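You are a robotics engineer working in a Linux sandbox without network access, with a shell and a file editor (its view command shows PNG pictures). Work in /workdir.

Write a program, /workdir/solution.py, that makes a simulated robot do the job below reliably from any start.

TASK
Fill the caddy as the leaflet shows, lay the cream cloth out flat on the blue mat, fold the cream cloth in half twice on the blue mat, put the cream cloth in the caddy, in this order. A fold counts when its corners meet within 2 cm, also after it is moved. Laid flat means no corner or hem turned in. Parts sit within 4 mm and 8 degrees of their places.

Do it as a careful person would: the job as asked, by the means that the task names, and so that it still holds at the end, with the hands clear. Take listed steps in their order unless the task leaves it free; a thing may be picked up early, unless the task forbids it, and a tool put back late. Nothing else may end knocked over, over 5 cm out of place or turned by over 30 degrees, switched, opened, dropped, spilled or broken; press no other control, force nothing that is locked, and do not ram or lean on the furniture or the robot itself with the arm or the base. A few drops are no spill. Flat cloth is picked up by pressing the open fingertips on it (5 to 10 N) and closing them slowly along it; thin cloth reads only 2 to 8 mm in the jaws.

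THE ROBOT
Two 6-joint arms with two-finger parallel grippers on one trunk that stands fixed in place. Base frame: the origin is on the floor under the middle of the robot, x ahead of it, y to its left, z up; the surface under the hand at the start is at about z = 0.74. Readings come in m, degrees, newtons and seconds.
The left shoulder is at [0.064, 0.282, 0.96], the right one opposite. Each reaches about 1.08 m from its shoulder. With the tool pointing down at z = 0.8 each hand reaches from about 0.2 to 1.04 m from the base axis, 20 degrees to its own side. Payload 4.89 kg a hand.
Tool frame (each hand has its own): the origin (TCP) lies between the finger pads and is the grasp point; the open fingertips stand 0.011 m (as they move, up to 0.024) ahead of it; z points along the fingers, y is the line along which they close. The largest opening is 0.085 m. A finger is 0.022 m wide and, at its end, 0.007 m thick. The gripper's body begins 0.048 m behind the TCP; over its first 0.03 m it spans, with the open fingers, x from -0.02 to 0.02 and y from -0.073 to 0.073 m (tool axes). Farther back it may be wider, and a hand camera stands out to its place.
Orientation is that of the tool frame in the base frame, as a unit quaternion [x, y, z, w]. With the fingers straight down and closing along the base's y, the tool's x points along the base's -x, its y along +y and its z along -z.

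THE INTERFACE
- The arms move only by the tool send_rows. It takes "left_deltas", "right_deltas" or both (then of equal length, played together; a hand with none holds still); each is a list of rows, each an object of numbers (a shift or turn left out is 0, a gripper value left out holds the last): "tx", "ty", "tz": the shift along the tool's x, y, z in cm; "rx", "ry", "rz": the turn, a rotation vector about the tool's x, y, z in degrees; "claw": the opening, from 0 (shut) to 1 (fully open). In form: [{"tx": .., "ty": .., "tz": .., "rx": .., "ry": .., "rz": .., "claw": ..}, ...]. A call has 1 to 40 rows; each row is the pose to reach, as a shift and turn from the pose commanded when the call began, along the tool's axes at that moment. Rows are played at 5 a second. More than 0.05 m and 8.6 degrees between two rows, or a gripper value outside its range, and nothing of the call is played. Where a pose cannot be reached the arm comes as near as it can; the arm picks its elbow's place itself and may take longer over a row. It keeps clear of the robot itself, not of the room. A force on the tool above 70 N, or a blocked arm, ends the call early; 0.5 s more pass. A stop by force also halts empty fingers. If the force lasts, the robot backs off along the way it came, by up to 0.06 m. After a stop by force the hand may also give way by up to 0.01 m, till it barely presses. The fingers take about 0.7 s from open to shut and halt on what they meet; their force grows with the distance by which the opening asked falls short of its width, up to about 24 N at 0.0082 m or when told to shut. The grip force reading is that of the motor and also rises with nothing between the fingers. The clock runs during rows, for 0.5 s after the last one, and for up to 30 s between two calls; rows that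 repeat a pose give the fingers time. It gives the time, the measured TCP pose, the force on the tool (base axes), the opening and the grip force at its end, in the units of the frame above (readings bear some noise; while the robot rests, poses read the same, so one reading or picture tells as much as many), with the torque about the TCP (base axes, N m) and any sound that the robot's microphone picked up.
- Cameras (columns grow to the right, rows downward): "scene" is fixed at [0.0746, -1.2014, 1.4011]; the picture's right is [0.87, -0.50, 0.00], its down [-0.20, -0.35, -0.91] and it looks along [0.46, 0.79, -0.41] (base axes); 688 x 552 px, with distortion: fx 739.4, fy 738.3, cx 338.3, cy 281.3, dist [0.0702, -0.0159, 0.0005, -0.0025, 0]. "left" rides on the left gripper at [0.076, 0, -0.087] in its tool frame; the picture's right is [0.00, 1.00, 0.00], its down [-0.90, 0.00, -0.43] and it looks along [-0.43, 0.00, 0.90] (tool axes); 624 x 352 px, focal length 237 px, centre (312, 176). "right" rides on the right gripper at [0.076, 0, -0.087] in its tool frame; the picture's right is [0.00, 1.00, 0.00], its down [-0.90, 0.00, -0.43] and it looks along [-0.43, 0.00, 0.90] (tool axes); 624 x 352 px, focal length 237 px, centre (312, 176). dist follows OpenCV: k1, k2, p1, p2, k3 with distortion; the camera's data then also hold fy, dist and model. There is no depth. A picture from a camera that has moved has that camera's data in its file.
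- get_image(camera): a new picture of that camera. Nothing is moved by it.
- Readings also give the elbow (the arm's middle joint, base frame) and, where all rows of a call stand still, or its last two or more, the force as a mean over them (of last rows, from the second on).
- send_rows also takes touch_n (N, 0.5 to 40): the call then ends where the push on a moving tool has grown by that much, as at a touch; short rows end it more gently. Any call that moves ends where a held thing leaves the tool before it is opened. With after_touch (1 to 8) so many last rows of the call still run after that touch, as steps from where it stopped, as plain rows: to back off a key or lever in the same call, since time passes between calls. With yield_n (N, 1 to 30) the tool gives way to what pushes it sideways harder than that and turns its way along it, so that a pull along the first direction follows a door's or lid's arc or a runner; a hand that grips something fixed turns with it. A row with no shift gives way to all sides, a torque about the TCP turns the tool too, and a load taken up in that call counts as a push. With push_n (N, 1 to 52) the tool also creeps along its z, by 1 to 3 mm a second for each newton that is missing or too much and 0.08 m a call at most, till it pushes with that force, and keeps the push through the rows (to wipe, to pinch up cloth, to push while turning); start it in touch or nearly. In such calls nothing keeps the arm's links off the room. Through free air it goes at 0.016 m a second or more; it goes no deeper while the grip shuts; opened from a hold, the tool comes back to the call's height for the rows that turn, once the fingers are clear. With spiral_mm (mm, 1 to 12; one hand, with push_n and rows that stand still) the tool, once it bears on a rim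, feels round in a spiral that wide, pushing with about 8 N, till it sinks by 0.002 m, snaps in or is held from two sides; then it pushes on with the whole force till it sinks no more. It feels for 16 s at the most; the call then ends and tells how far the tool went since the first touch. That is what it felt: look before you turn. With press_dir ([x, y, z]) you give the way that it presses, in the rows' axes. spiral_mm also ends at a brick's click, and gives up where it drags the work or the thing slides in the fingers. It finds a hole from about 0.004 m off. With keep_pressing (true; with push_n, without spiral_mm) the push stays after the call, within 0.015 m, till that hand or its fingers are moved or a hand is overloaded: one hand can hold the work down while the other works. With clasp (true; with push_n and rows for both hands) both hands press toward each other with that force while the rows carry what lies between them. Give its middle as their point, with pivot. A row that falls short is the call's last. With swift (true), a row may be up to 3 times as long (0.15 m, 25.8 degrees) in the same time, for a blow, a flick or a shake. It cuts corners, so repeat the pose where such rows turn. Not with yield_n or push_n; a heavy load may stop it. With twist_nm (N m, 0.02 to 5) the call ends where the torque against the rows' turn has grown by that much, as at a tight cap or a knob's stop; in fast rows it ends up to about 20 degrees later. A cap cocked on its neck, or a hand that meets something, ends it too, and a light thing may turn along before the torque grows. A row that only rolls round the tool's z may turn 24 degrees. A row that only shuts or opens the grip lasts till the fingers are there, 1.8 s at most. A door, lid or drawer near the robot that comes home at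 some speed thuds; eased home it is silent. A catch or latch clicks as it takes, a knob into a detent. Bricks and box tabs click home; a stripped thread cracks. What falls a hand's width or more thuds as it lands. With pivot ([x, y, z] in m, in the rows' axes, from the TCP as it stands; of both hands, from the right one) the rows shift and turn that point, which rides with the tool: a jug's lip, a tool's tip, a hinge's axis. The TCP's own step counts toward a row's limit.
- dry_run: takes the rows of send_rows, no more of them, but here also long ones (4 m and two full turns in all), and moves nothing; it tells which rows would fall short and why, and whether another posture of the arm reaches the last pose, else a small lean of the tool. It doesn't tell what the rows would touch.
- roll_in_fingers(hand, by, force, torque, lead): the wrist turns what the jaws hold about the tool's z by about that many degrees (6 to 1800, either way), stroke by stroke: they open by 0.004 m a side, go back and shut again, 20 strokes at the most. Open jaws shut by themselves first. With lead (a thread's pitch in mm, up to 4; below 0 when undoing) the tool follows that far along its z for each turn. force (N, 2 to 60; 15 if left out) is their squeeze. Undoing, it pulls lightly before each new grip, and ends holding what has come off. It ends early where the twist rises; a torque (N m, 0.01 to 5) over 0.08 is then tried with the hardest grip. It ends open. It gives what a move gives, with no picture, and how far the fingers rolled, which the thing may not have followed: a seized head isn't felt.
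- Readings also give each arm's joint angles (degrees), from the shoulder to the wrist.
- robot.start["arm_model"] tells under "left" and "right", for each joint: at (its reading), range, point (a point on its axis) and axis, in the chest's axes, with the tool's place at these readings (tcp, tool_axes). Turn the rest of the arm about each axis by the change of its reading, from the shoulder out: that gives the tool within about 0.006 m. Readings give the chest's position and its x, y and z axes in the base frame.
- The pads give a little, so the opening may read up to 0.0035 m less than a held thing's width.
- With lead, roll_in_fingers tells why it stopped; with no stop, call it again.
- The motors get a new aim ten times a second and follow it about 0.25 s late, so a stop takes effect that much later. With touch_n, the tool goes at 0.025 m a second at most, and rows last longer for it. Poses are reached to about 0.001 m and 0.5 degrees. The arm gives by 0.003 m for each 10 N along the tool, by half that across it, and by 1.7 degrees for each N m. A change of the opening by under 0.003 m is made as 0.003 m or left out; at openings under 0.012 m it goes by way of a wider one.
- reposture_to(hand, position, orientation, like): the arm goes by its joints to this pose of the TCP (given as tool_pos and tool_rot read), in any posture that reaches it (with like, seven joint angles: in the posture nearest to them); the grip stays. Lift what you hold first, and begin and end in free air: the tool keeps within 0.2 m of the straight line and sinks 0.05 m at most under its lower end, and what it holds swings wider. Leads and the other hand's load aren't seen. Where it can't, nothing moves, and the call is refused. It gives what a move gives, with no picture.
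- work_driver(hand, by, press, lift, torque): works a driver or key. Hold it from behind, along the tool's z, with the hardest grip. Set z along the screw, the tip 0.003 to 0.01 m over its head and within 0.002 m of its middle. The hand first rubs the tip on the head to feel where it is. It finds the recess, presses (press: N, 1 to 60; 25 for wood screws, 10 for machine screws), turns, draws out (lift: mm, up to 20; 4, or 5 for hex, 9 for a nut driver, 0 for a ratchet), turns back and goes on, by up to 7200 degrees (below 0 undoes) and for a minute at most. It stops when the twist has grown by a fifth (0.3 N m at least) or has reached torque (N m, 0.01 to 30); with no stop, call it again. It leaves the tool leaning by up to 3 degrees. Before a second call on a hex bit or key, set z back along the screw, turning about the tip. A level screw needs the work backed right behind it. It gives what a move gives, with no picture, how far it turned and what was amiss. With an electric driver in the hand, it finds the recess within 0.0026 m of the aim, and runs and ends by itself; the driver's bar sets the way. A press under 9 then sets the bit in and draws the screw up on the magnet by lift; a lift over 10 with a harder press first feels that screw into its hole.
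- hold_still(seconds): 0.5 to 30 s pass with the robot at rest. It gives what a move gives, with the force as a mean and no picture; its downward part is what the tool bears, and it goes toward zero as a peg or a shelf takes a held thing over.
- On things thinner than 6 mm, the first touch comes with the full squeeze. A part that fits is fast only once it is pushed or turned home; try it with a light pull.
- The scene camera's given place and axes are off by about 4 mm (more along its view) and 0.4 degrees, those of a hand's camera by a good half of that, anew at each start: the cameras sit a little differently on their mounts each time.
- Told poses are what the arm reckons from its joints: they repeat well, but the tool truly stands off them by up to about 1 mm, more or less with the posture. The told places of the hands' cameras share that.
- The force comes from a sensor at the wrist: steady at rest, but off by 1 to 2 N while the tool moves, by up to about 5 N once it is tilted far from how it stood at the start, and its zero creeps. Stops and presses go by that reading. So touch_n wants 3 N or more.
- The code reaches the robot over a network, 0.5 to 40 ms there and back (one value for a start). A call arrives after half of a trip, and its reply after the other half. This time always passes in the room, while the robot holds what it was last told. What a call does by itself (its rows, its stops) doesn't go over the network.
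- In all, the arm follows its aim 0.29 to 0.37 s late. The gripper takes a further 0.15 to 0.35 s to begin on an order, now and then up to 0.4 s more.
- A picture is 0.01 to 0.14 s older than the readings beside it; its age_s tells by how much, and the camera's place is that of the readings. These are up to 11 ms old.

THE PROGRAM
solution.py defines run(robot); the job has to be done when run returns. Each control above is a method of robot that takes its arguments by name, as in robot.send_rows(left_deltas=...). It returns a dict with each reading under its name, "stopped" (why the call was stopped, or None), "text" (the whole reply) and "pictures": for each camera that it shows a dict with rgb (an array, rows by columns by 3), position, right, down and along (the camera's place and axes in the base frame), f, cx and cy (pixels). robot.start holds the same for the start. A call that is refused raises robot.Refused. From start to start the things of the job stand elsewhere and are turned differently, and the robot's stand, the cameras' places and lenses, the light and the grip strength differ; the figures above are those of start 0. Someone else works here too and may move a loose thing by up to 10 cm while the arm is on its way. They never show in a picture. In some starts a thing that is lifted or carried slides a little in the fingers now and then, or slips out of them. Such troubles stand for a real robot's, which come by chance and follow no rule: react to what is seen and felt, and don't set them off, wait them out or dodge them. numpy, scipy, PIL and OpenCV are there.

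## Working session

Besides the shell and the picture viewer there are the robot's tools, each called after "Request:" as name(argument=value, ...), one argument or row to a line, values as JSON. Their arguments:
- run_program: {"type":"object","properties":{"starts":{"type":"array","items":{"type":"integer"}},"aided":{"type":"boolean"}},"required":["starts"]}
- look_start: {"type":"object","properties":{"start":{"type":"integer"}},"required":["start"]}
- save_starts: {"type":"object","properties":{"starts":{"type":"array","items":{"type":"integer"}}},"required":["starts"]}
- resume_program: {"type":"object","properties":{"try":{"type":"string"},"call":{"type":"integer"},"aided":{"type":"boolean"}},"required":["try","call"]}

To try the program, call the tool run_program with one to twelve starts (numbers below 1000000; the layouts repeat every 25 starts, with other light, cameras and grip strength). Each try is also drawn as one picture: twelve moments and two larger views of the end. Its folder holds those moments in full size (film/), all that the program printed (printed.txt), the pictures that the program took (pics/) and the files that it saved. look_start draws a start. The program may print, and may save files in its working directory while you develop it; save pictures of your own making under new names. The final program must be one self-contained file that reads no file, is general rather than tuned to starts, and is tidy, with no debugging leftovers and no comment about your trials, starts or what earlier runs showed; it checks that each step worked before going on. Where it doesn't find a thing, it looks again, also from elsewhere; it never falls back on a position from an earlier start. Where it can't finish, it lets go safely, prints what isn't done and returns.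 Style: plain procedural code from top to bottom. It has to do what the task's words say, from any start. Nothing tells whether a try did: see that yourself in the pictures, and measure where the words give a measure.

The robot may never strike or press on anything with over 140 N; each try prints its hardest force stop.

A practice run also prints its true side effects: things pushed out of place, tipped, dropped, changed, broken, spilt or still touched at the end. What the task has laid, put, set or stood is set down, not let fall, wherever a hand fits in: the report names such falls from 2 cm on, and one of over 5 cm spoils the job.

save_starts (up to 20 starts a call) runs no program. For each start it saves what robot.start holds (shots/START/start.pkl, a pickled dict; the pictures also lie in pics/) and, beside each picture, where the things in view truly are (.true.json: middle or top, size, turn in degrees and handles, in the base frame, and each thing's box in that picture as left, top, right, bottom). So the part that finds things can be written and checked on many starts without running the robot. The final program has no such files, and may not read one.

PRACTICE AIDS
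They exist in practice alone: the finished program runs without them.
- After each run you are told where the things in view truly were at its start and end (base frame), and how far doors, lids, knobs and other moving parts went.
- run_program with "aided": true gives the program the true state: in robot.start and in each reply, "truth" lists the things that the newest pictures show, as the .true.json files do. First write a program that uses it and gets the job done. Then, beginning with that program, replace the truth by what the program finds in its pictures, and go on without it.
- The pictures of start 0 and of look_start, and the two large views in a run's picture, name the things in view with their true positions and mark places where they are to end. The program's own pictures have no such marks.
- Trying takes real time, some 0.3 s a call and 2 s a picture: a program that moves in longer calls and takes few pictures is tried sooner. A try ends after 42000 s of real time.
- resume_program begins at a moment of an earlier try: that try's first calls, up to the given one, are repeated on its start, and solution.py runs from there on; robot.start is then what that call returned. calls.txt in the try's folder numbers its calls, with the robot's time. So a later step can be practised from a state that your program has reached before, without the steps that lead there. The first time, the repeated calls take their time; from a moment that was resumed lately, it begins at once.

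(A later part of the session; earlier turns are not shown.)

View /workdir/view/a.png

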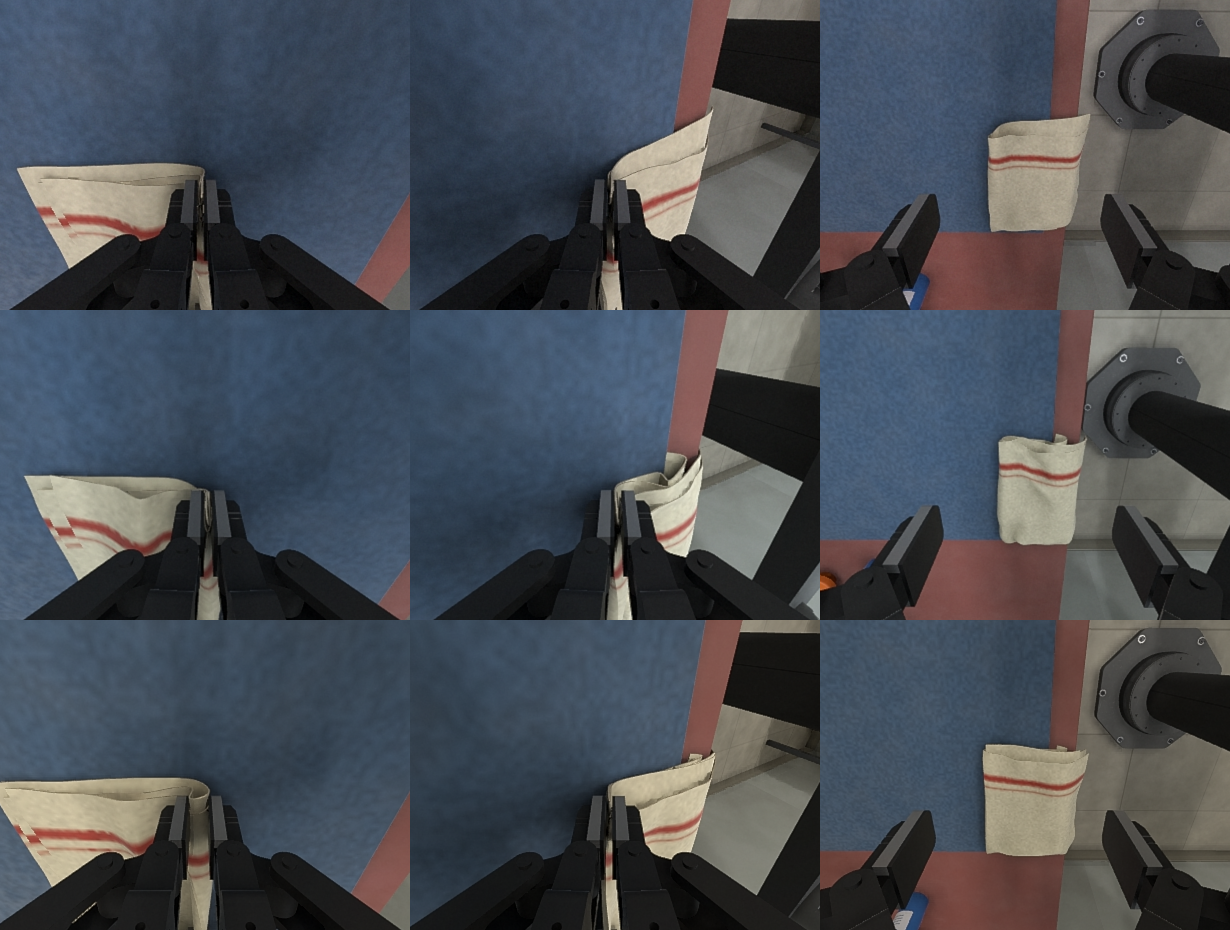

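```bash
cd /workdir; wc -l src/*.py dev/*.py
```

```text
   100 src/10_head.py
   244 src/20_vision.py
   167 src/30_findparts.py
    41 src/35_findcloth.py
   157 src/40_motion.py
   356 src/50_parts.py
   357 src/60_cloth.py
    14 src/90_run.py
   289 dev/60_cloth_old.py
   302 dev/60_cloth_v2.py
   346 dev/60_cloth_v3.py
   352 dev/base.py
    15 dev/build.py
    16 dev/c1.py
    24 dev/c2.py
    33 dev/colstat.py
    10 dev/crop.py
    66 dev/devlog.py
    17 dev/e1.py
    55 dev/e10.py
    44 dev/e11.py
    14 dev/e12.py
    24 dev/e13.py
    46 dev/e14.py
    27 dev/e15.py
    27 dev/e16.py
    20 dev/e17.py
    57 dev/e18.py
    53 dev/e19.py
    29 dev/e2.py
    98 dev/e20.py
    20 dev/e21.py
    32 dev/e3.py
    25 dev/e4.py
    18 dev/e5.py
    29 dev/e6.py
    29 dev/e7.py
    38 dev/e8.py
    72 dev/e9.py
    30 dev/lib.py
     7 dev/pic.py
    32 dev/r1.py
    13 dev/sheet.py
    25 dev/t1.py
    18 dev/t10.py
    10 dev/t11.py
    12 dev/t12.py
    12 dev/t13.py
    13 dev/t14.py
    12 dev/t15.py
    10 dev/t16.py
    12 dev/t17.py
    16 dev/t18.py
     7 dev/t19.py
    39 dev/t2.py
    13 dev/t20.py
    15 dev/t21.py
     6 dev/t22.py
    10 dev/t23.py
    11 dev/t24.py
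     8 dev/t25.py
    24 dev/t3.py
     9 dev/t4.py
    11 dev/t5.py
     6 dev/t6.py
     9 dev/t7.py
     9 dev/t8.py
    38 dev/t9.py
     4 dev/vs.py
    58 dev/z1.py
    25 dev/z2.py
    86 dev/z3.py
    25 dev/z4.py
  4298 total
```

```bash
cd /workdir; cat src/10_head.py src/40_motion.py
```

```text
"""Fills the ironing caddy, lays the cloth flat on the mat, folds it twice and puts it in the caddy."""
import re
from collections import namedtuple

import cv2
import numpy as np
from scipy.optimize import least_squares
from scipy.spatial.transform import Rotation as Rot

UP = np.array([0.0, 0.0, 1.0])
TABLE_Z, MAT_Z = 0.740, 0.744
MAT_HALF = np.array([0.18, 0.21])
CLOTH_SIZE = np.array([0.282, 0.340])
LEAFLET_HALF, LEAFLET_SLOPE = 0.21, np.array([0.45, 0.0, 0.893])
FULL_OPEN, PINCH, OVERHANG, SCOOP_LEAN = 0.085, 0.034, 0.014, 42
HANDS = {'left': 1, 'right': -1}

# The caddy, from the middle of its underside.
CADDY_HALF = np.array([0.15, 0.13])
RIM_Z, FLOOR_Z, PEG_Z = 0.035, 0.005, 0.0637
BIN_MIDDLE = np.array([-0.037, 0.0, FLOOR_Z])
BIN_HALF = np.array([0.107, 0.124])
HOLES = [((0.108, 0.094, RIM_Z), 0.022), ((0.108, 0.034, RIM_Z), 0.013), ((0.108, -0.028, RIM_Z), 0.018)]
PEG, PEG_RADIUS = np.array([0.111, -0.0914, 0.0]), 0.0153

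# A part is a body of revolution made of convex pieces, each a list of (height, radius) in mm.
# grip: height of the TCP on it; seat: its foot's place in the caddy; mouth: the height at which it enters.
Part = namedtuple('Part', 'name colours pieces height radius grip seat mouth')
PARTS = BOTTLE, STICK, BRUSH, ROLL, STOPPER = [
    Part('starch bottle', ('blue', 'white'),
         [[(0, 20.7), (84.8, 20.8), (89.8, 19.2), (100, 12)], [(104, 13.3), (124.5, 13.3), (126, 12)]],
         0.126, 0.021, 0.084, (0.108, 0.094, FLOOR_Z), RIM_Z),
    Part('stain stick', ('yellow',), [[(0, 10), (1.8, 11.7), (63, 11.7)], [(63, 12.2), (90.7, 12.2), (92.2, 10.7)]],
         0.092, 0.012, 0.075, (0.108, 0.034, FLOOR_Z), RIM_Z),
    Part('clothes brush', ('brown', 'dark'),
         [[(0, 13), (3.6, 16.5), (32, 16.5), (45, 11.7)], [(45, 11.7), (62, 11.7)],
          [(62, 11.7), (72.6, 17.8), (81.8, 17.8)], [(81.8, 17.2), (105.6, 20.4)]],
         0.106, 0.020, 0.085, (0.108, -0.028, FLOOR_Z), RIM_Z),
    Part('lint roll', ('green',), [[(0, 23), (100, 23)], [(99.5, 16), (99.6, 16)]],
         0.100, 0.023, 0.080, PEG + UP * FLOOR_Z, PEG_Z),
    Part('stopper', ('orange',), [[(0, 14), (14, 14)], [(14, 23.5), (23.5, 23.5), (25, 22)]],
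         0.025, 0.0235, 0.036, PEG + UP * (FLOOR_Z + 0.086), FLOOR_Z + 0.100),
]
ROLL_GRIP = 0.0405  # The roll is a soft tube: squeezed harder than to this opening, it no longer fits its peg.

# Means and spreads of log(red/green), log(blue/green) and log brightness relative to the table's.
COLOURS = {
    'table': ((0.42, -0.10, 0.0), (0.07, 0.07, 0.45)),
    'mat': ((-0.20, 0.18, 0.0), (0.06, 0.06, 0.45)),
    'cloth': ((0.05, -0.17, 0.6), (0.05, 0.05, 0.40)),
    'white': ((0.02, -0.06, 0.7), (0.05, 0.05, 0.40)),
    'dark': ((0.02, -0.05, -0.8), (0.07, 0.09, 0.55)),
    'blue': ((-0.50, 0.40, -0.2), (0.13, 0.10, 0.45)),
    'yellow': ((0.26, -1.35, -0.1), (0.10, 0.38, 0.50)),
    'brown': ((0.47, -0.46, -0.7), (0.10, 0.13, 0.40)),
    'green': ((-0.37, -0.30, -0.1), (0.10, 0.10, 0.60)),
    'orange': ((0.70, -0.80, 0.1), (0.12, 0.20, 0.45)),
}

# What the program has learnt so far: the robot, its last reply, the cameras' corrections, mat and caddy.
S = {}


class Trouble(Exception):
    """A step did not work; the message says how."""


# ---------------------------------------------------------------- geometry

def unit(v):
    v = np.asarray(v, float)
    return v / np.linalg.norm(v)


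def at(xy, z):
    return np.array([xy[0], xy[1], z], float)


def turn(axis, degrees):
    return Rot.from_euler(axis, degrees, degrees=True)


def down(yaw=0.0, lean=0.0, roll=0.0):
    """Fingers down, closing along y; lean points them toward +x, roll toward +y, then yaw turns all that."""
    return turn('z', yaw) * turn('x', roll) * turn('y', 180 - lean)


def ahead(opening):
    """How far the fingertips stand ahead of the TCP."""
    return 0.024 - 0.013 * (opening / FULL_OPEN) ** 2.6


def heading(v):
    return np.degrees(np.arctan2(v[1], v[0]))


def grid(*axes):
    return np.stack(np.meshgrid(*axes, indexing='ij'), -1)




# ---------------------------------------------------------------- moving

def reading(hand, name):
    return np.array(S['now'][f'{hand}_{name}'], float)


def pose(hand):
    return reading(hand, 'tool_pos'), Rot.from_quat(reading(hand, 'tool_rot'))


def width(hand):
    return float(reading(hand, 'gripper_width'))


def play(paths, **options):
    """Plays rows of (place, rotation, opening) for one or both hands. Tells whether it ended on a touch."""
    first, count = 0, max(len(path) for path in paths.values())
    while first < count:
        for hand, path in paths.items():
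            tcp, axes = pose(hand)
            options[hand + '_deltas'] = rows = []
            for k in range(first, min(first + 40, count)):
                place, rot, opening = path[min(k, len(path) - 1)]
                place = within_reach(hand, place, rot, 0)
                numbers = *axes.inv().apply(place - tcp) * 100, *(axes.inv() * rot).as_rotvec(degrees=True)
                rows.append(dict(zip(('tx', 'ty', 'tz', 'rx', 'ry', 'rz'), map(float, numbers))))
                if opening is not None:
                    rows[-1]['claw'] = float(np.clip(opening / FULL_OPEN, 0, 1))
        try:
            S['now'] = S['robot'].send_rows(**options)
        except S['robot'].Refused as refusal:
            raise Trouble(f'a move was refused: {refusal}')
        stopped = S['now']['stopped']
        if stopped and 'as much as was asked' in stopped:
            return True
        if stopped and 'left the tool' in stopped and 'held' not in S:  # Cloth that settles in the fingers does this too.
            log('  SETTLED', stopped, [(width(h), reading(h, 'finger_force')) for h in paths])
            first += max(int(re.search(r'row (\d+)|$', stopped).group(1) or 40) - 2, 1)
        elif stopped:
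            raise Trouble(stopped)
        else:
            first += 40
    return False


def move(goals, step=0.045, **options):
    """Takes one or both hands along straight lines through lists of (place, rotation, opening).

    None keeps a value. Tells whether the move ended on a touch."""
    paths = {hand: [(*pose(hand), None)] for hand in goals}
    for k in range(max(len(way) for way in goals.values())):
        legs = {}
        for hand, way in goals.items():
            (start, before, _), (place, rot, opening) = paths[hand][-1], way[min(k, len(way) - 1)]
            turns = [(down().inv() * r).as_rotvec(degrees=True) for r in (before, before if rot is None else rot)]
            legs[hand] = np.array([start, start if place is None else place]), np.array(turns), opening
        count = 1 + int(max(max(np.linalg.norm(places[1] - places[0]) / step, np.linalg.norm(turns[1] - turns[0]) / 8)
                            for places, turns, _ in legs.values()))
        for hand, (places, turns, opening) in legs.items():
            paths[hand] += [(place, down() * Rot.from_rotvec(twist, degrees=True), opening) for place, twist
                            in zip(np.linspace(*places, count + 1)[1:], np.linspace(*turns, count + 1)[1:])]
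    if play({hand: path[1:] for hand, path in paths.items()}, **options):
        return True
    for hand, path in paths.items():
        miss = (pose(hand)[0] - path[-1][0])[:2 if 'push_n' in options else 3]
        if np.linalg.norm(miss) > 0.012:
            log('short', hand, miss, ' '.join(l for l in S['now']['text'].splitlines() if not l.startswith(('left_','right_','chest','time')) or 'joint' in l)[:700])
            raise Trouble(f'the {hand} hand fell short of its goal')
    return False


def stay(hand, opening, rows=3):
    return [(*pose(hand), opening)] * rows


def way_to(hand, place, rot, opening, height=0.94):
    """Waypoints that lead up, across in front of the leaflet, and down to a pose."""
    start = pose(hand)[0]
    if np.linalg.norm((place - start)[:2]) < 0.02 and (pose(hand)[1].inv() * rot).magnitude() < 0.1:
        return [(place, rot, opening)]
    first, last = (at(p, max(p[2], height)) for p in (start, place))
    front = S['mat'][0] + 0.16 if 'mat' in S else np.inf
    before, after = (np.minimum(p, (front, np.inf, np.inf)) for p in (first, last))
    return [(first, None, None), (before, None, opening), (after, rot, opening), (last, rot, opening),
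            (place, rot, opening)]


def send(hand, place, rot, opening=FULL_OPEN):
    """Takes a hand to a pose and the other one out of its way."""
    other = 'left' if hand == 'right' else 'right'
    goals = {hand: way_to(hand, place, rot, opening)}
    side = HANDS[other]
    if side * (pose(other)[0][1] - place[1]) < 0.33 or pose(other)[0][2] < 0.92:
        y = side * max(side * pose(other)[0][1], side * place[1] + 0.36)
        goals[other] = way_to(other, np.array([0.56, np.clip(y, -0.62, 0.52), 0.98]), down(), FULL_OPEN)
    move(goals)


def look(hand):
    reply = S['robot'].get_image(camera=hand)
    dump(hand, reply)  # DEV
    return prepared(reply['pictures'][hand], width(hand), S['mount'][hand])


def look_from(hand, place, rot):
    send(hand, within_reach(hand, place, rot), rot)
    return look(hand)


def reach_left(hand, place, rot):
    """By how much the arm could stretch further at this pose; below 0 where it is out of reach."""
    side, fingers = HANDS[hand], rot.apply(UP)
    wrist = place - 0.242 * fingers - (0.06, 0.42 * side, 0.96)
    bearing = np.arctan2(wrist[1], wrist[0]) + side * np.arcsin(0.133 / max(np.hypot(*wrist[:2]), 0.14))
    across = np.array([-np.sin(bearing), np.cos(bearing), 0])
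    return 0.817 - np.linalg.norm(wrist - across * (wrist @ across) - 0.1 * unit(np.cross(fingers, across)))


def within_reach(hand, place, rot, spare=0.008):
    """The place, drawn in toward the arm as far as it has to be."""
    for _ in range(10):
        lack = spare - reach_left(hand, place, rot)
        if lack <= 0:
            break
        place = place - (lack + 0.0005) * unit(at(place[:2] - (0.06, 0.42 * HANDS[hand]), 0))
    return place


def hand_points(opening):
    """Points on the outside of the fingers, the gripper's body and the camera, in the tool's axes."""
    half = opening / 2
    flank = [(half, ahead(opening)), (half + 0.008, ahead(opening)), (half + 0.016, -0.015), (half + 0.03, -0.035),
             (0.073, -0.05), (0.06, -0.09)]
    return np.array([(x, side * y, z) for side in (-1, 1) for x in (-0.011, 0.011) for y, z in flank]
                    + [(x, 0, z) for x in (-0.04, 0.04) for z in (-0.08, -0.14, -0.2)]
                    + [(x, y, z) for x, z in ((0.06, -0.08), (0.095, -0.075)) for y in (-0.025, 0, 0.025)])


def clearance(points, skip=None):
    """How far the nearest of the points is from the leaflet, the caddy, a heap of cloth and the parts but skip."""
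    points = points.reshape(-1, 3)
    place, rot = S['caddy']
    local = rot.inv().apply(points - place)
    outside = (np.abs(local[:, :2]) - CADDY_HALF).max(1)
    inside = (BIN_HALF - np.abs(local - BIN_MIDDLE)[:, :2]).min(1)
    gaps = [from_leaflet(points), np.max([outside, inside, local[:, 2] - RIM_Z], 0).min()]
    if S['filled'] < len(PARTS) and area_of(S['cloth']) < 0.7 * CLOTH_SIZE.prod():
        low, high = at(S['cloth'].min(0), 0), at(S['cloth'].max(0), TABLE_Z + 0.05)
        gaps.append(np.maximum(low - points, points - high).max(1).min())
    for part in PARTS:
        if part is not skip and part.name in S['parts']:
            place, rot = S['parts'][part.name]
            x, y, z = rot.inv().apply(points - place).T
            gaps.append(np.max([np.hypot(x, y) - part.radius, z - part.height, -z], 0).min())
    return min(gaps)
```

```bash
cd /workdir; cat src/60_cloth.py
```

```text
# ---------------------------------------------------------------- handling cloth

def fingertips(hand, tip, rot, opening):
    """The waypoint that sets the fingertips down on a place. The hand tilts in the pads' plane if it has to reach."""
    ways = []
    for tilt in (0, 5, -5, 10, -10, 15, -15, 20, -20, 25, -25, 30, -30, 35, -35):
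        axes = rot * turn('y', tilt)
        place = tip - axes.apply(UP * ahead(opening)) + UP * 0.011 * abs(axes.apply((1, 0, 0))[2])
        ways.append((min(reach_left(hand, place, axes), 0.012), place, axes))
    return *max(ways, key=lambda way: way[0])[1:], opening


def tip_of(hand):
    tcp, axes = pose(hand)
    return tcp + axes.apply(UP * ahead(width(hand)))


def cloth_floor(xy):
    """The height of flat cloth under a fingertip at this place."""
    return 0.001 + (MAT_Z if on_mat(xy, 0.012) else TABLE_Z)


def press(spots, opening, force):
    """Presses fingertips on the cloth; spots gives a place and a rotation for each hand."""
    goals = {hand: fingertips(hand, at(xy, cloth_floor(xy)), rot, opening) for hand, (xy, rot) in spots.items()}
    if min(clearance(place + rot.apply(hand_points(opening))) for place, rot, _ in goals.values()) < 0.003:
        raise Trouble('there is no room for the hands at the cloth')
    together({hand: (place + UP * 0.06, rot, opening) for hand, (place, rot, _) in goals.items()})
    play({hand: stay(hand, opening, 2) for hand in spots})
    move({hand: [(place + UP * rise, rot, opening) for rise in (0.012, 0.003)] for hand, (place, rot, _) in goals.items()})
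    for _ in range(6):
        play({hand: stay(hand, opening) for hand in spots}, push_n=force)
        if all(reading(hand, 'contact_force')[2] > 0.6 * force for hand in spots):
            return
    raise Trouble('the fingertips did not meet the cloth')


def holds_cloth(hand):
    return 0.0004 < width(hand) < 0.014 and reading(hand, 'finger_force') > 1.5


def check_hold(hands):
    log('  hold?', [(width(h), reading(h, 'finger_force')) for h in hands])
    if not all(holds_cloth(hand) for hand in hands):
        raise Trouble('the cloth is not in the fingers')


def shut(hands):
    """Shuts the fingers and eases them off the ground, whose friction keeps them from gripping fully."""
    play({hand: stay(hand, 0, 1) for hand in hands})
    log('  shut', [(width(h), reading(h, 'finger_force')) for h in hands])
    play({hand: [(pose(hand)[0] + UP * 0.003, pose(hand)[1], 0)] * 6 for hand in hands})
    check_hold(hands)


def pinch(spots):
    """Pinches up a ridge of cloth with each hand."""
    press(spots, PINCH, 7)
    play({hand: sum((stay(hand, opening, 1) for opening in (0.027, 0.020, 0.0135)), []) + stay(hand, 0.007, 4)
          for hand in spots}, push_n=7)
    shut(spots)


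def drag(spots, shifts, force=4):
    """Presses shut fingertips on the cloth and draws them along, but never from the table against the mat's edge."""
    press({hand: (xy, fingertips(hand, at(xy + shifts[hand], TABLE_Z), rot, 0)[1]) for hand, (xy, rot) in spots.items()},
          0, force)
    goals = {}
    for hand in spots:
        way = np.linspace(0, 1, 30)[:, None] * at(shifts[hand], 0)
        blocked = on_mat(tip_of(hand) + way, 0.013) & ~on_mat(tip_of(hand), 0.009)
        goals[hand] = [(pose(hand)[0] + way[max(np.argmax(blocked) - 1, 0) if blocked.any() else -1], None, None)]
    move(goals, step=0.008, push_n=force)
    move({hand: [(pose(hand)[0] + UP * 0.04, None, None)] for hand in spots})


def side_by_side(x, y, z, spread, lean=0.0, opening=0.0):
    """Waypoints for both hands, closing along x with their cameras outward."""
    return {hand: fingertips(hand, np.array([x, y + side * spread / 2, z]), turn('y', -lean) * down(-90 * side), opening)
            for hand, side in HANDS.items()}


def together(*stages, **options):
    """Takes the hands through stages, each of which holds a waypoint for each hand."""
    return move({hand: [stage[hand] for stage in stages] for hand in stages[0]}, **options)


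def see_cloth(middle):
    """The cloth's outline from both hands' cameras."""
    views = side_by_side(middle[0], middle[1], 0.93, 0.2, opening=FULL_OPEN)
    move({hand: way_to(hand, *view) for hand, view in views.items()})
    outline = cloth_outline(*[look(hand) for hand in HANDS])
    if outline is None:
        raise Trouble('the cloth is not where it was')
    S['cloth'] = outline
    log('  cloth', area_of(outline), cloth_report(corners_of(outline)))
    return outline


# ---------------------------------------------------------------- laying the cloth flat

def stretch(outline):
    """Draws the far corners of a crumpled cloth away from the rest and from each other."""
    corners = corners_of(outline)
    x = corners[[0, 3], 0].mean() + CLOTH_SIZE[0]
    y = S['mat'][1] - CLOTH_SIZE[1] / 2 if on_mat(corners[1:3], -0.02).all() else corners[1, 1] + 0.005
    goals = {'right': (x, y), 'left': (x, y + CLOTH_SIZE[1])}
    starts = {'right': corners[1], 'left': corners[2]}
    drag({hand: (starts[hand] - (0.014, 0.02 * side), down(-90 * side)) for hand, side in HANDS.items()},
         {hand: goals[hand] - starts[hand] for hand in HANDS}, 6)


def lay_out(outline):
    """Hangs the cloth from its far corners and draws it onto the mat."""
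    inset = 0.045
    _, right, left, _ = corners_of(outline)
    along = unit(left - right)
    outward = np.array([along[1], -along[0]])
    spots, full = {}, CLOTH_SIZE[1] - 0.003
    for (hand, side), corner in zip(HANDS.items(), (left, right)):
        for margin in (0.024, 0.03, 0.018, 0.036, 0.042, 0.048, 0.054):
            spots[hand] = corner - outward * inset - along * side * margin, down(heading(outward) - 90 * side)
            if on_mat(spots[hand][0], 0.014) == on_mat(spots[hand][0], -0.006):
                break
        full -= margin
    pinch(spots)
    (x, y), spread = np.mean([tip_of(hand) for hand in HANDS], 0)[:2], np.linalg.norm(tip_of('left') - tip_of('right'))
    full = min(full, spread + 0.03)
    hang, flap = CLOTH_SIZE[0] - inset - PINCH / 2, inset - PINCH / 2
    near, middle = S['mat'][:2] - (MAT_HALF[0] + 0.005, 0)
    together({hand: (pose(hand)[0] + UP * 0.03, None, 0) for hand in HANDS},
             side_by_side(x - 0.06, y, 0.77 + hang, min(spread, full)),
             side_by_side(near - 0.03, middle, 0.77 + hang, full), step=0.035)
    log('  hang', [(width(h), reading(h, 'finger_force')) for h in HANDS], cloth_report())
    end = near + hang + 0.01
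    together(*[side_by_side(x, middle, z, full, lean) for x, z, lean in
               ((near - 0.02, MAT_Z + hang, 0), (end - 0.07, 0.805, 10), (end, 0.805, 25))], step=0.025)
    together(side_by_side(end - 0.025, middle, MAT_Z + flap, full, 25), side_by_side(end - 0.045, middle, 0.754, full, 10),
             step=0.01)
    move({hand: stay(hand, 0.03) + [(pose(hand)[0] + UP * 0.06, None, None)] for hand in HANDS})


def smooth(outline):
    """Draws the far corners outward, which opens the pinched ridges."""
    corners = corners_of(outline)
    spots, shifts, slack = {}, {}, CLOTH_SIZE[1] - (corners[2, 1] - corners[1, 1])
    for (hand, side), corner in zip(HANDS.items(), corners[[2, 1]]):
        edge = edge_at(outline, corner - (0.05, side * 0.022), np.array([1.0, 0]))
        spots[hand] = edge - (0.012, 0), down(-90 * side)
        goal = np.clip(corners[[0, 3], 0].max() + CLOTH_SIZE[0] + 0.005, S['mat'][0] + 0.125, S['mat'][0] + 0.165)
        shifts[hand] = np.array([goal - edge[0], side * min(0.005 + slack / 2, 0.02)])
    drag(spots, shifts)


def is_flat(outline):
    corners = corners_of(outline)
    sides = np.linalg.norm(corners - np.roll(corners, 1, 0), axis=1)
    log('  sides', sides * 1000)
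    return ((np.abs(sides - np.tile(CLOTH_SIZE[::-1], 2)) < 0.009).all() and on_mat(corners).all()
            and area_of(outline) > 0.92 * CLOTH_SIZE.prod())


def lay_flat(outline):
    if area_of(outline) < 0.65 * CLOTH_SIZE.prod():
        stretch(outline)
        outline = see_cloth(outline.mean(0) + (0.05, 0.04))
    lay_out(outline)
    outline = see_cloth(S['mat'])
    for _ in range(3):
        smooth(outline)
        outline = see_cloth(S['mat'])
        if is_flat(outline):
            break
    return outline


# ---------------------------------------------------------------- folding the cloth

def first_fold(outline):
    """Lifts the cloth by the line between its stripes and lays it down doubled, its near end just over the table's edge."""
    corners = corners_of(outline)
    middle = corners.mean(0)
    along = unit(corners[1:3].mean(0) - middle)
    ends = [edge_at(outline, middle, sign * along) - sign * 0.018 * along for sign in (-1, 1)]
    hands = sorted(HANDS, key=lambda hand: reach_left(hand, at(ends[1], 0.8), down()))
    together({hand: fingertips(hand, at(end + (0, 0.1 * HANDS[hand]), 0.9), down(), PINCH) for hand, end in zip(hands, ends)})
    pinch({hand: (end, down(heading(along))) for hand, end in zip(hands, ends)})
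    log('  mid', hands, cloth_report(), [tip_of(h) - S['mat'] for h in hands])
    hang, spread = (CLOTH_SIZE[1] - PINCH) / 2, np.linalg.norm(tip_of('left') - tip_of('right'))
    start = min(-0.1 - 0.6 * max(S['mat'][0] - 0.7, 0), S['mat'][1])
    end = start + hang + 0.02

    def crease_at(y, z, roll=0, opening=0.0):
        near = np.array([S['edge'] + 0.018 - OVERHANG, y, z])
        return {hand: fingertips(hand, tip, down(0, 0, roll), opening)
                for hand, tip in zip(hands, (near, near + turn('z', 1.5).apply((spread, 0, 0))))}

    together({hand: fingertips(hand, at(tip_of(hand), 0.76 + hang), down(), 0) for hand in hands},
             crease_at(start - 0.03, 0.76 + hang), step=0.03)
    log('  hang', [(width(h), reading(h, 'finger_force')) for h in HANDS], cloth_report())
    together(crease_at(start - 0.01, MAT_Z + hang), crease_at(end - 0.05, 0.79, -15), crease_at(end, 0.753, -30), step=0.015)
    log('  laid', cloth_report())
    together(*[crease_at(y, z, -30, 0.015) for y, z in [(end, 0.753)] * 2 + [(end + 0.025, 0.785)]], step=0.015)
    together({hand: fingertips(hand, at(tip_of(hand) + (-0.02, 0.09 * side, 0), 0.86), down(), 0.015)
              for hand, side in HANDS.items()}, step=0.03)
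    return see_cloth((S['edge'] + 0.125, end - hang / 2))


def flatwise(tips, z, lean, opening=0.0, yaw=0.0):
    """Waypoints that put the nearer finger's tip of one hand, or of the left and the right one, at their places."""
    ways = {}
    for (hand, tip), side in zip(tips.items(), (1, -1)):
        rot = turn('z', yaw) * turn('y', -lean) * turn('x', -6 * side * (len(tips) - 1)) * down(-90 * side)
        ways[hand] = at(tip, z) + rot.apply((0, side * opening / 2, -ahead(opening))), rot, opening
    return ways


def scoop(ys):
    """Takes the cloth's overhanging end by its faces, at a y for each hand. Gives the places of the fingertips."""
    def end_at(x, apart=0.0):
        return {hand: np.array([S['edge'] + x, y + apart * HANDS[hand]]) for hand, y in ys.items()}

    together(flatwise(end_at(-0.05, 0.04), 0.84, 20, 0.07), *[flatwise(end_at(-0.03), z, SCOOP_LEAN, 0.07) for z in (0.76, 0.714)])
    together(*[flatwise(end_at(-0.003), 0.714, SCOOP_LEAN, 0.07)] * 2, step=0.012)
    if len(ys) == 1: look('right')  # DEV
    together(*[flatwise(end_at(x), z, SCOOP_LEAN, opening) for x, z, opening in
               [(-0.003, 0.732, 0.055), (-0.003, 0.748, 0.04)]
               + [(0.008, 0.749, opening) for opening in (0.04, 0.03, 0.02, 0.01, 0.006, 0.006, 0.006)]], step=0.008)
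    play({hand: stay(hand, 0, 1) for hand in ys})
    log('  scooped', cloth_report())
    check_hold(ys)
    return end_at(0.008)


def second_fold(outline):
    """Turns the doubled cloth's overhanging end over onto its far end."""
    near, far = corners_of(outline)[:2]
    crease = edge_at(outline, near + (0.03, 0.08), np.array([0, 1.0]))
    grips = scoop({'left': crease[1] - 0.018, 'right': near[1] + 0.017})

    def turned_over(degrees, far):
        along = unit(far - near)
        fold, sweep = far - along * (CLOTH_SIZE[0] / 2 + 0.004), np.radians(degrees)
        tips = {hand: tip + along * ((fold - tip) @ along) * (1 - np.cos(sweep)) for hand, tip in grips.items()}
        return flatwise(tips, 0.749 + 0.004 * degrees / 180 + 0.09 * np.sin(sweep), SCOOP_LEAN - 67 * degrees / 180)

    together(*[turned_over(degrees, far) for degrees in range(15, 151, 15)], step=0.02)
    seen = cloth_outline(look('right'))
    if seen is not None:
        far = seen[np.argmax(seen @ (1, -1) - (np.linalg.norm(seen - far, axis=1) > 0.03))]
    together(turned_over(165, far), turned_over(180, far), step=0.01)
    slip_off(HANDS)
    return see_cloth(far + (-0.07, 0.085))


def slip_off(hands, way=(1, 0, 0)):
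    """Opens the fingers a little and draws them off the cloth's end."""
    shifts = [UP * 0.002] * 3 + [np.multiply(way, 0.02) + UP * rise for rise in (0.03, 0.07)]
    move({hand: [(pose(hand)[0] + shift, None, 0.015) for shift in shifts] for hand in hands}, step=0.015)


# ---------------------------------------------------------------- putting the cloth in the caddy

def turn_to_edge(outline):
    """Lifts the folded cloth by its crease and lays it down the other way up, its corners just over the table's edge."""
    corners, gap = corners_of(outline), S['V1']
    ys = {'left': corners[3, 1] - 0.016, 'right': corners[0, 1] + 0.016}
    crease, end = ({hand: edge_at(outline, np.array([corners[:, 0].mean(), y]), np.array([sign, 0]))
                    for hand, y in ys.items()} for sign in (-1, 1))
    press({hand: (crease[hand] + (gap / 2 - 0.006, 0), rot) for hand, (_, rot, _) in flatwise(crease, 0, 3).items()}, gap, 7)
    play({hand: [(pose(hand)[0] + ((gap - opening) / 2, 0, 0), pose(hand)[1], opening)
                 for opening in np.r_[np.linspace(gap, 0.014, 6)[1:], 0.014, 0.014]] for hand in HANDS}, push_n=7)
    play({hand: stay(hand, 0.014, 3) for hand in HANDS}, push_n=2.5)
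    shut(HANDS)
    look('right')  # DEV
    log('  gathered', cloth_report())
    free = {hand: end[hand][0] - (crease[hand][0] + gap - 0.006) for hand in HANDS}
    hang, shift = max(free.values()), np.clip(0.06, S['mat'][1] - 0.1, S['mat'][1] + 0.12) - corners[:, 1].mean()

    def crease_at(short, z, lean):
        return flatwise({hand: (S['edge'] - OVERHANG + free[hand] - short, y + shift) for hand, y in ys.items()}, z, lean)

    together(flatwise({hand: tip_of(hand)[:2] + (0.03, 0) for hand in HANDS}, 0.765 + hang, 0),
             crease_at(hang, 0.765 + hang, 0), step=0.02)
    log('  hang', free, cloth_report())
    together(crease_at(hang - 0.005, 0.725 + hang, 0), crease_at(0.04, 0.785, -15), crease_at(0, 0.753, -30), step=0.01)
    look('right')  # DEV
    log('  laid', cloth_report())
    slip_off(HANDS)
    return see_cloth((S['edge'] + 0.07, corners[:, 1].mean() + shift))


def stow(outline):
    """Takes the folded cloth by all its layers, next to its corners, and lays it in the caddy's bin."""
    outline = turn_to_edge(outline)
    inset = S['V2']
    side = corners_of(outline)[0, 1]
    move({'left': way_to('left', np.array([0.56, side + 0.42, 0.98]), down(), FULL_OPEN)})
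    grip = scoop({'right': side + inset})['right']
    place, rot = S['caddy']
    middle, yaw = place + rot.apply(BIN_MIDDLE), heading(rot.apply((0, 1, 0)))

    def over_bin(y, z, lean):
        return flatwise({'right': middle + rot.apply((0.08 - inset, y, 0))}, z, lean, yaw=yaw)

    if S['V3']:
        pivot = np.array([0.09, 0.08 - inset, 0])
        together(*[flatwise({'right': at(grip, 0) + pivot - turn('z', angle).apply(pivot * (1 + angle / 250))},
                            0.76 + angle / 9000, SCOOP_LEAN, yaw=angle) for angle in range(0, 91, 15)], step=0.015)
        log('  turned', cloth_report())
        together(over_bin(0.17, 0.81, 35), over_bin(0.10, 0.81, 30), over_bin(0.03, 0.79, 30), step=0.015)
    else:
        together(flatwise({'right': grip + (0.02, 0)}, 0.82, 20), flatwise({'right': grip + (0.05, 0)}, 0.935, 0), step=0.02)
        together(over_bin(0.09, 0.935, 0), step=0.025)
        look('right')  # DEV
        together(over_bin(0.08, 0.87, 0), over_bin(0.02, 0.80, 15), step=0.015)
    log('  over', width('right'), cloth_report())
    together(over_bin(-0.02, 0.77, 30), over_bin(-0.045, 0.753, 30), step=0.012)
    log('  laid', width('right'), cloth_report())
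    slip_off(['right'], rot.apply((0, -1, 0)))
    look_from('right', middle + (0.02, 0, 0.17), down(0, -20))
    log('  END', cloth_report())


def folds_in(outline):
    """How often the cloth has been folded neatly, by the size of its outline; None if it has no such shape."""
    size = np.sort(cv2.minAreaRect(np.float32(outline))[1])
    log('  size', size * 1000, area_of(outline) / size.prod())
    if is_flat(outline):
        return 0
    for folds, neat in ((1, (0.175, 0.272)), (2, (0.151, 0.174))):
        if (np.abs(size - neat) < 0.012).all() and area_of(outline) > 0.85 * size.prod():
            return folds


def fold_and_stow():
    """Takes the cloth through its steps. After each, the cloth's outline tells which one is due."""
    steps, outline = [lay_flat, first_fold, second_fold, stow], None
    for _ in range(6):
        try:
            if outline is None:
                locate_cloth()
                outline = see_cloth(S['cloth'].mean(0) + (0.03, 0))
            folds = folds_in(outline)
            step = lay_flat if folds is None else steps[folds + 1]
            log('STEP', step.__name__)
            outline = step(outline)
            if step is stow:
                return
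        except Trouble as trouble:
            log('TROUBLE', trouble, [pose(h)[0] for h in HANDS])
            free_hands()
            if step is stow: raise  # DEV
            outline = None
    raise Trouble('the cloth could not be folded and put away')
```

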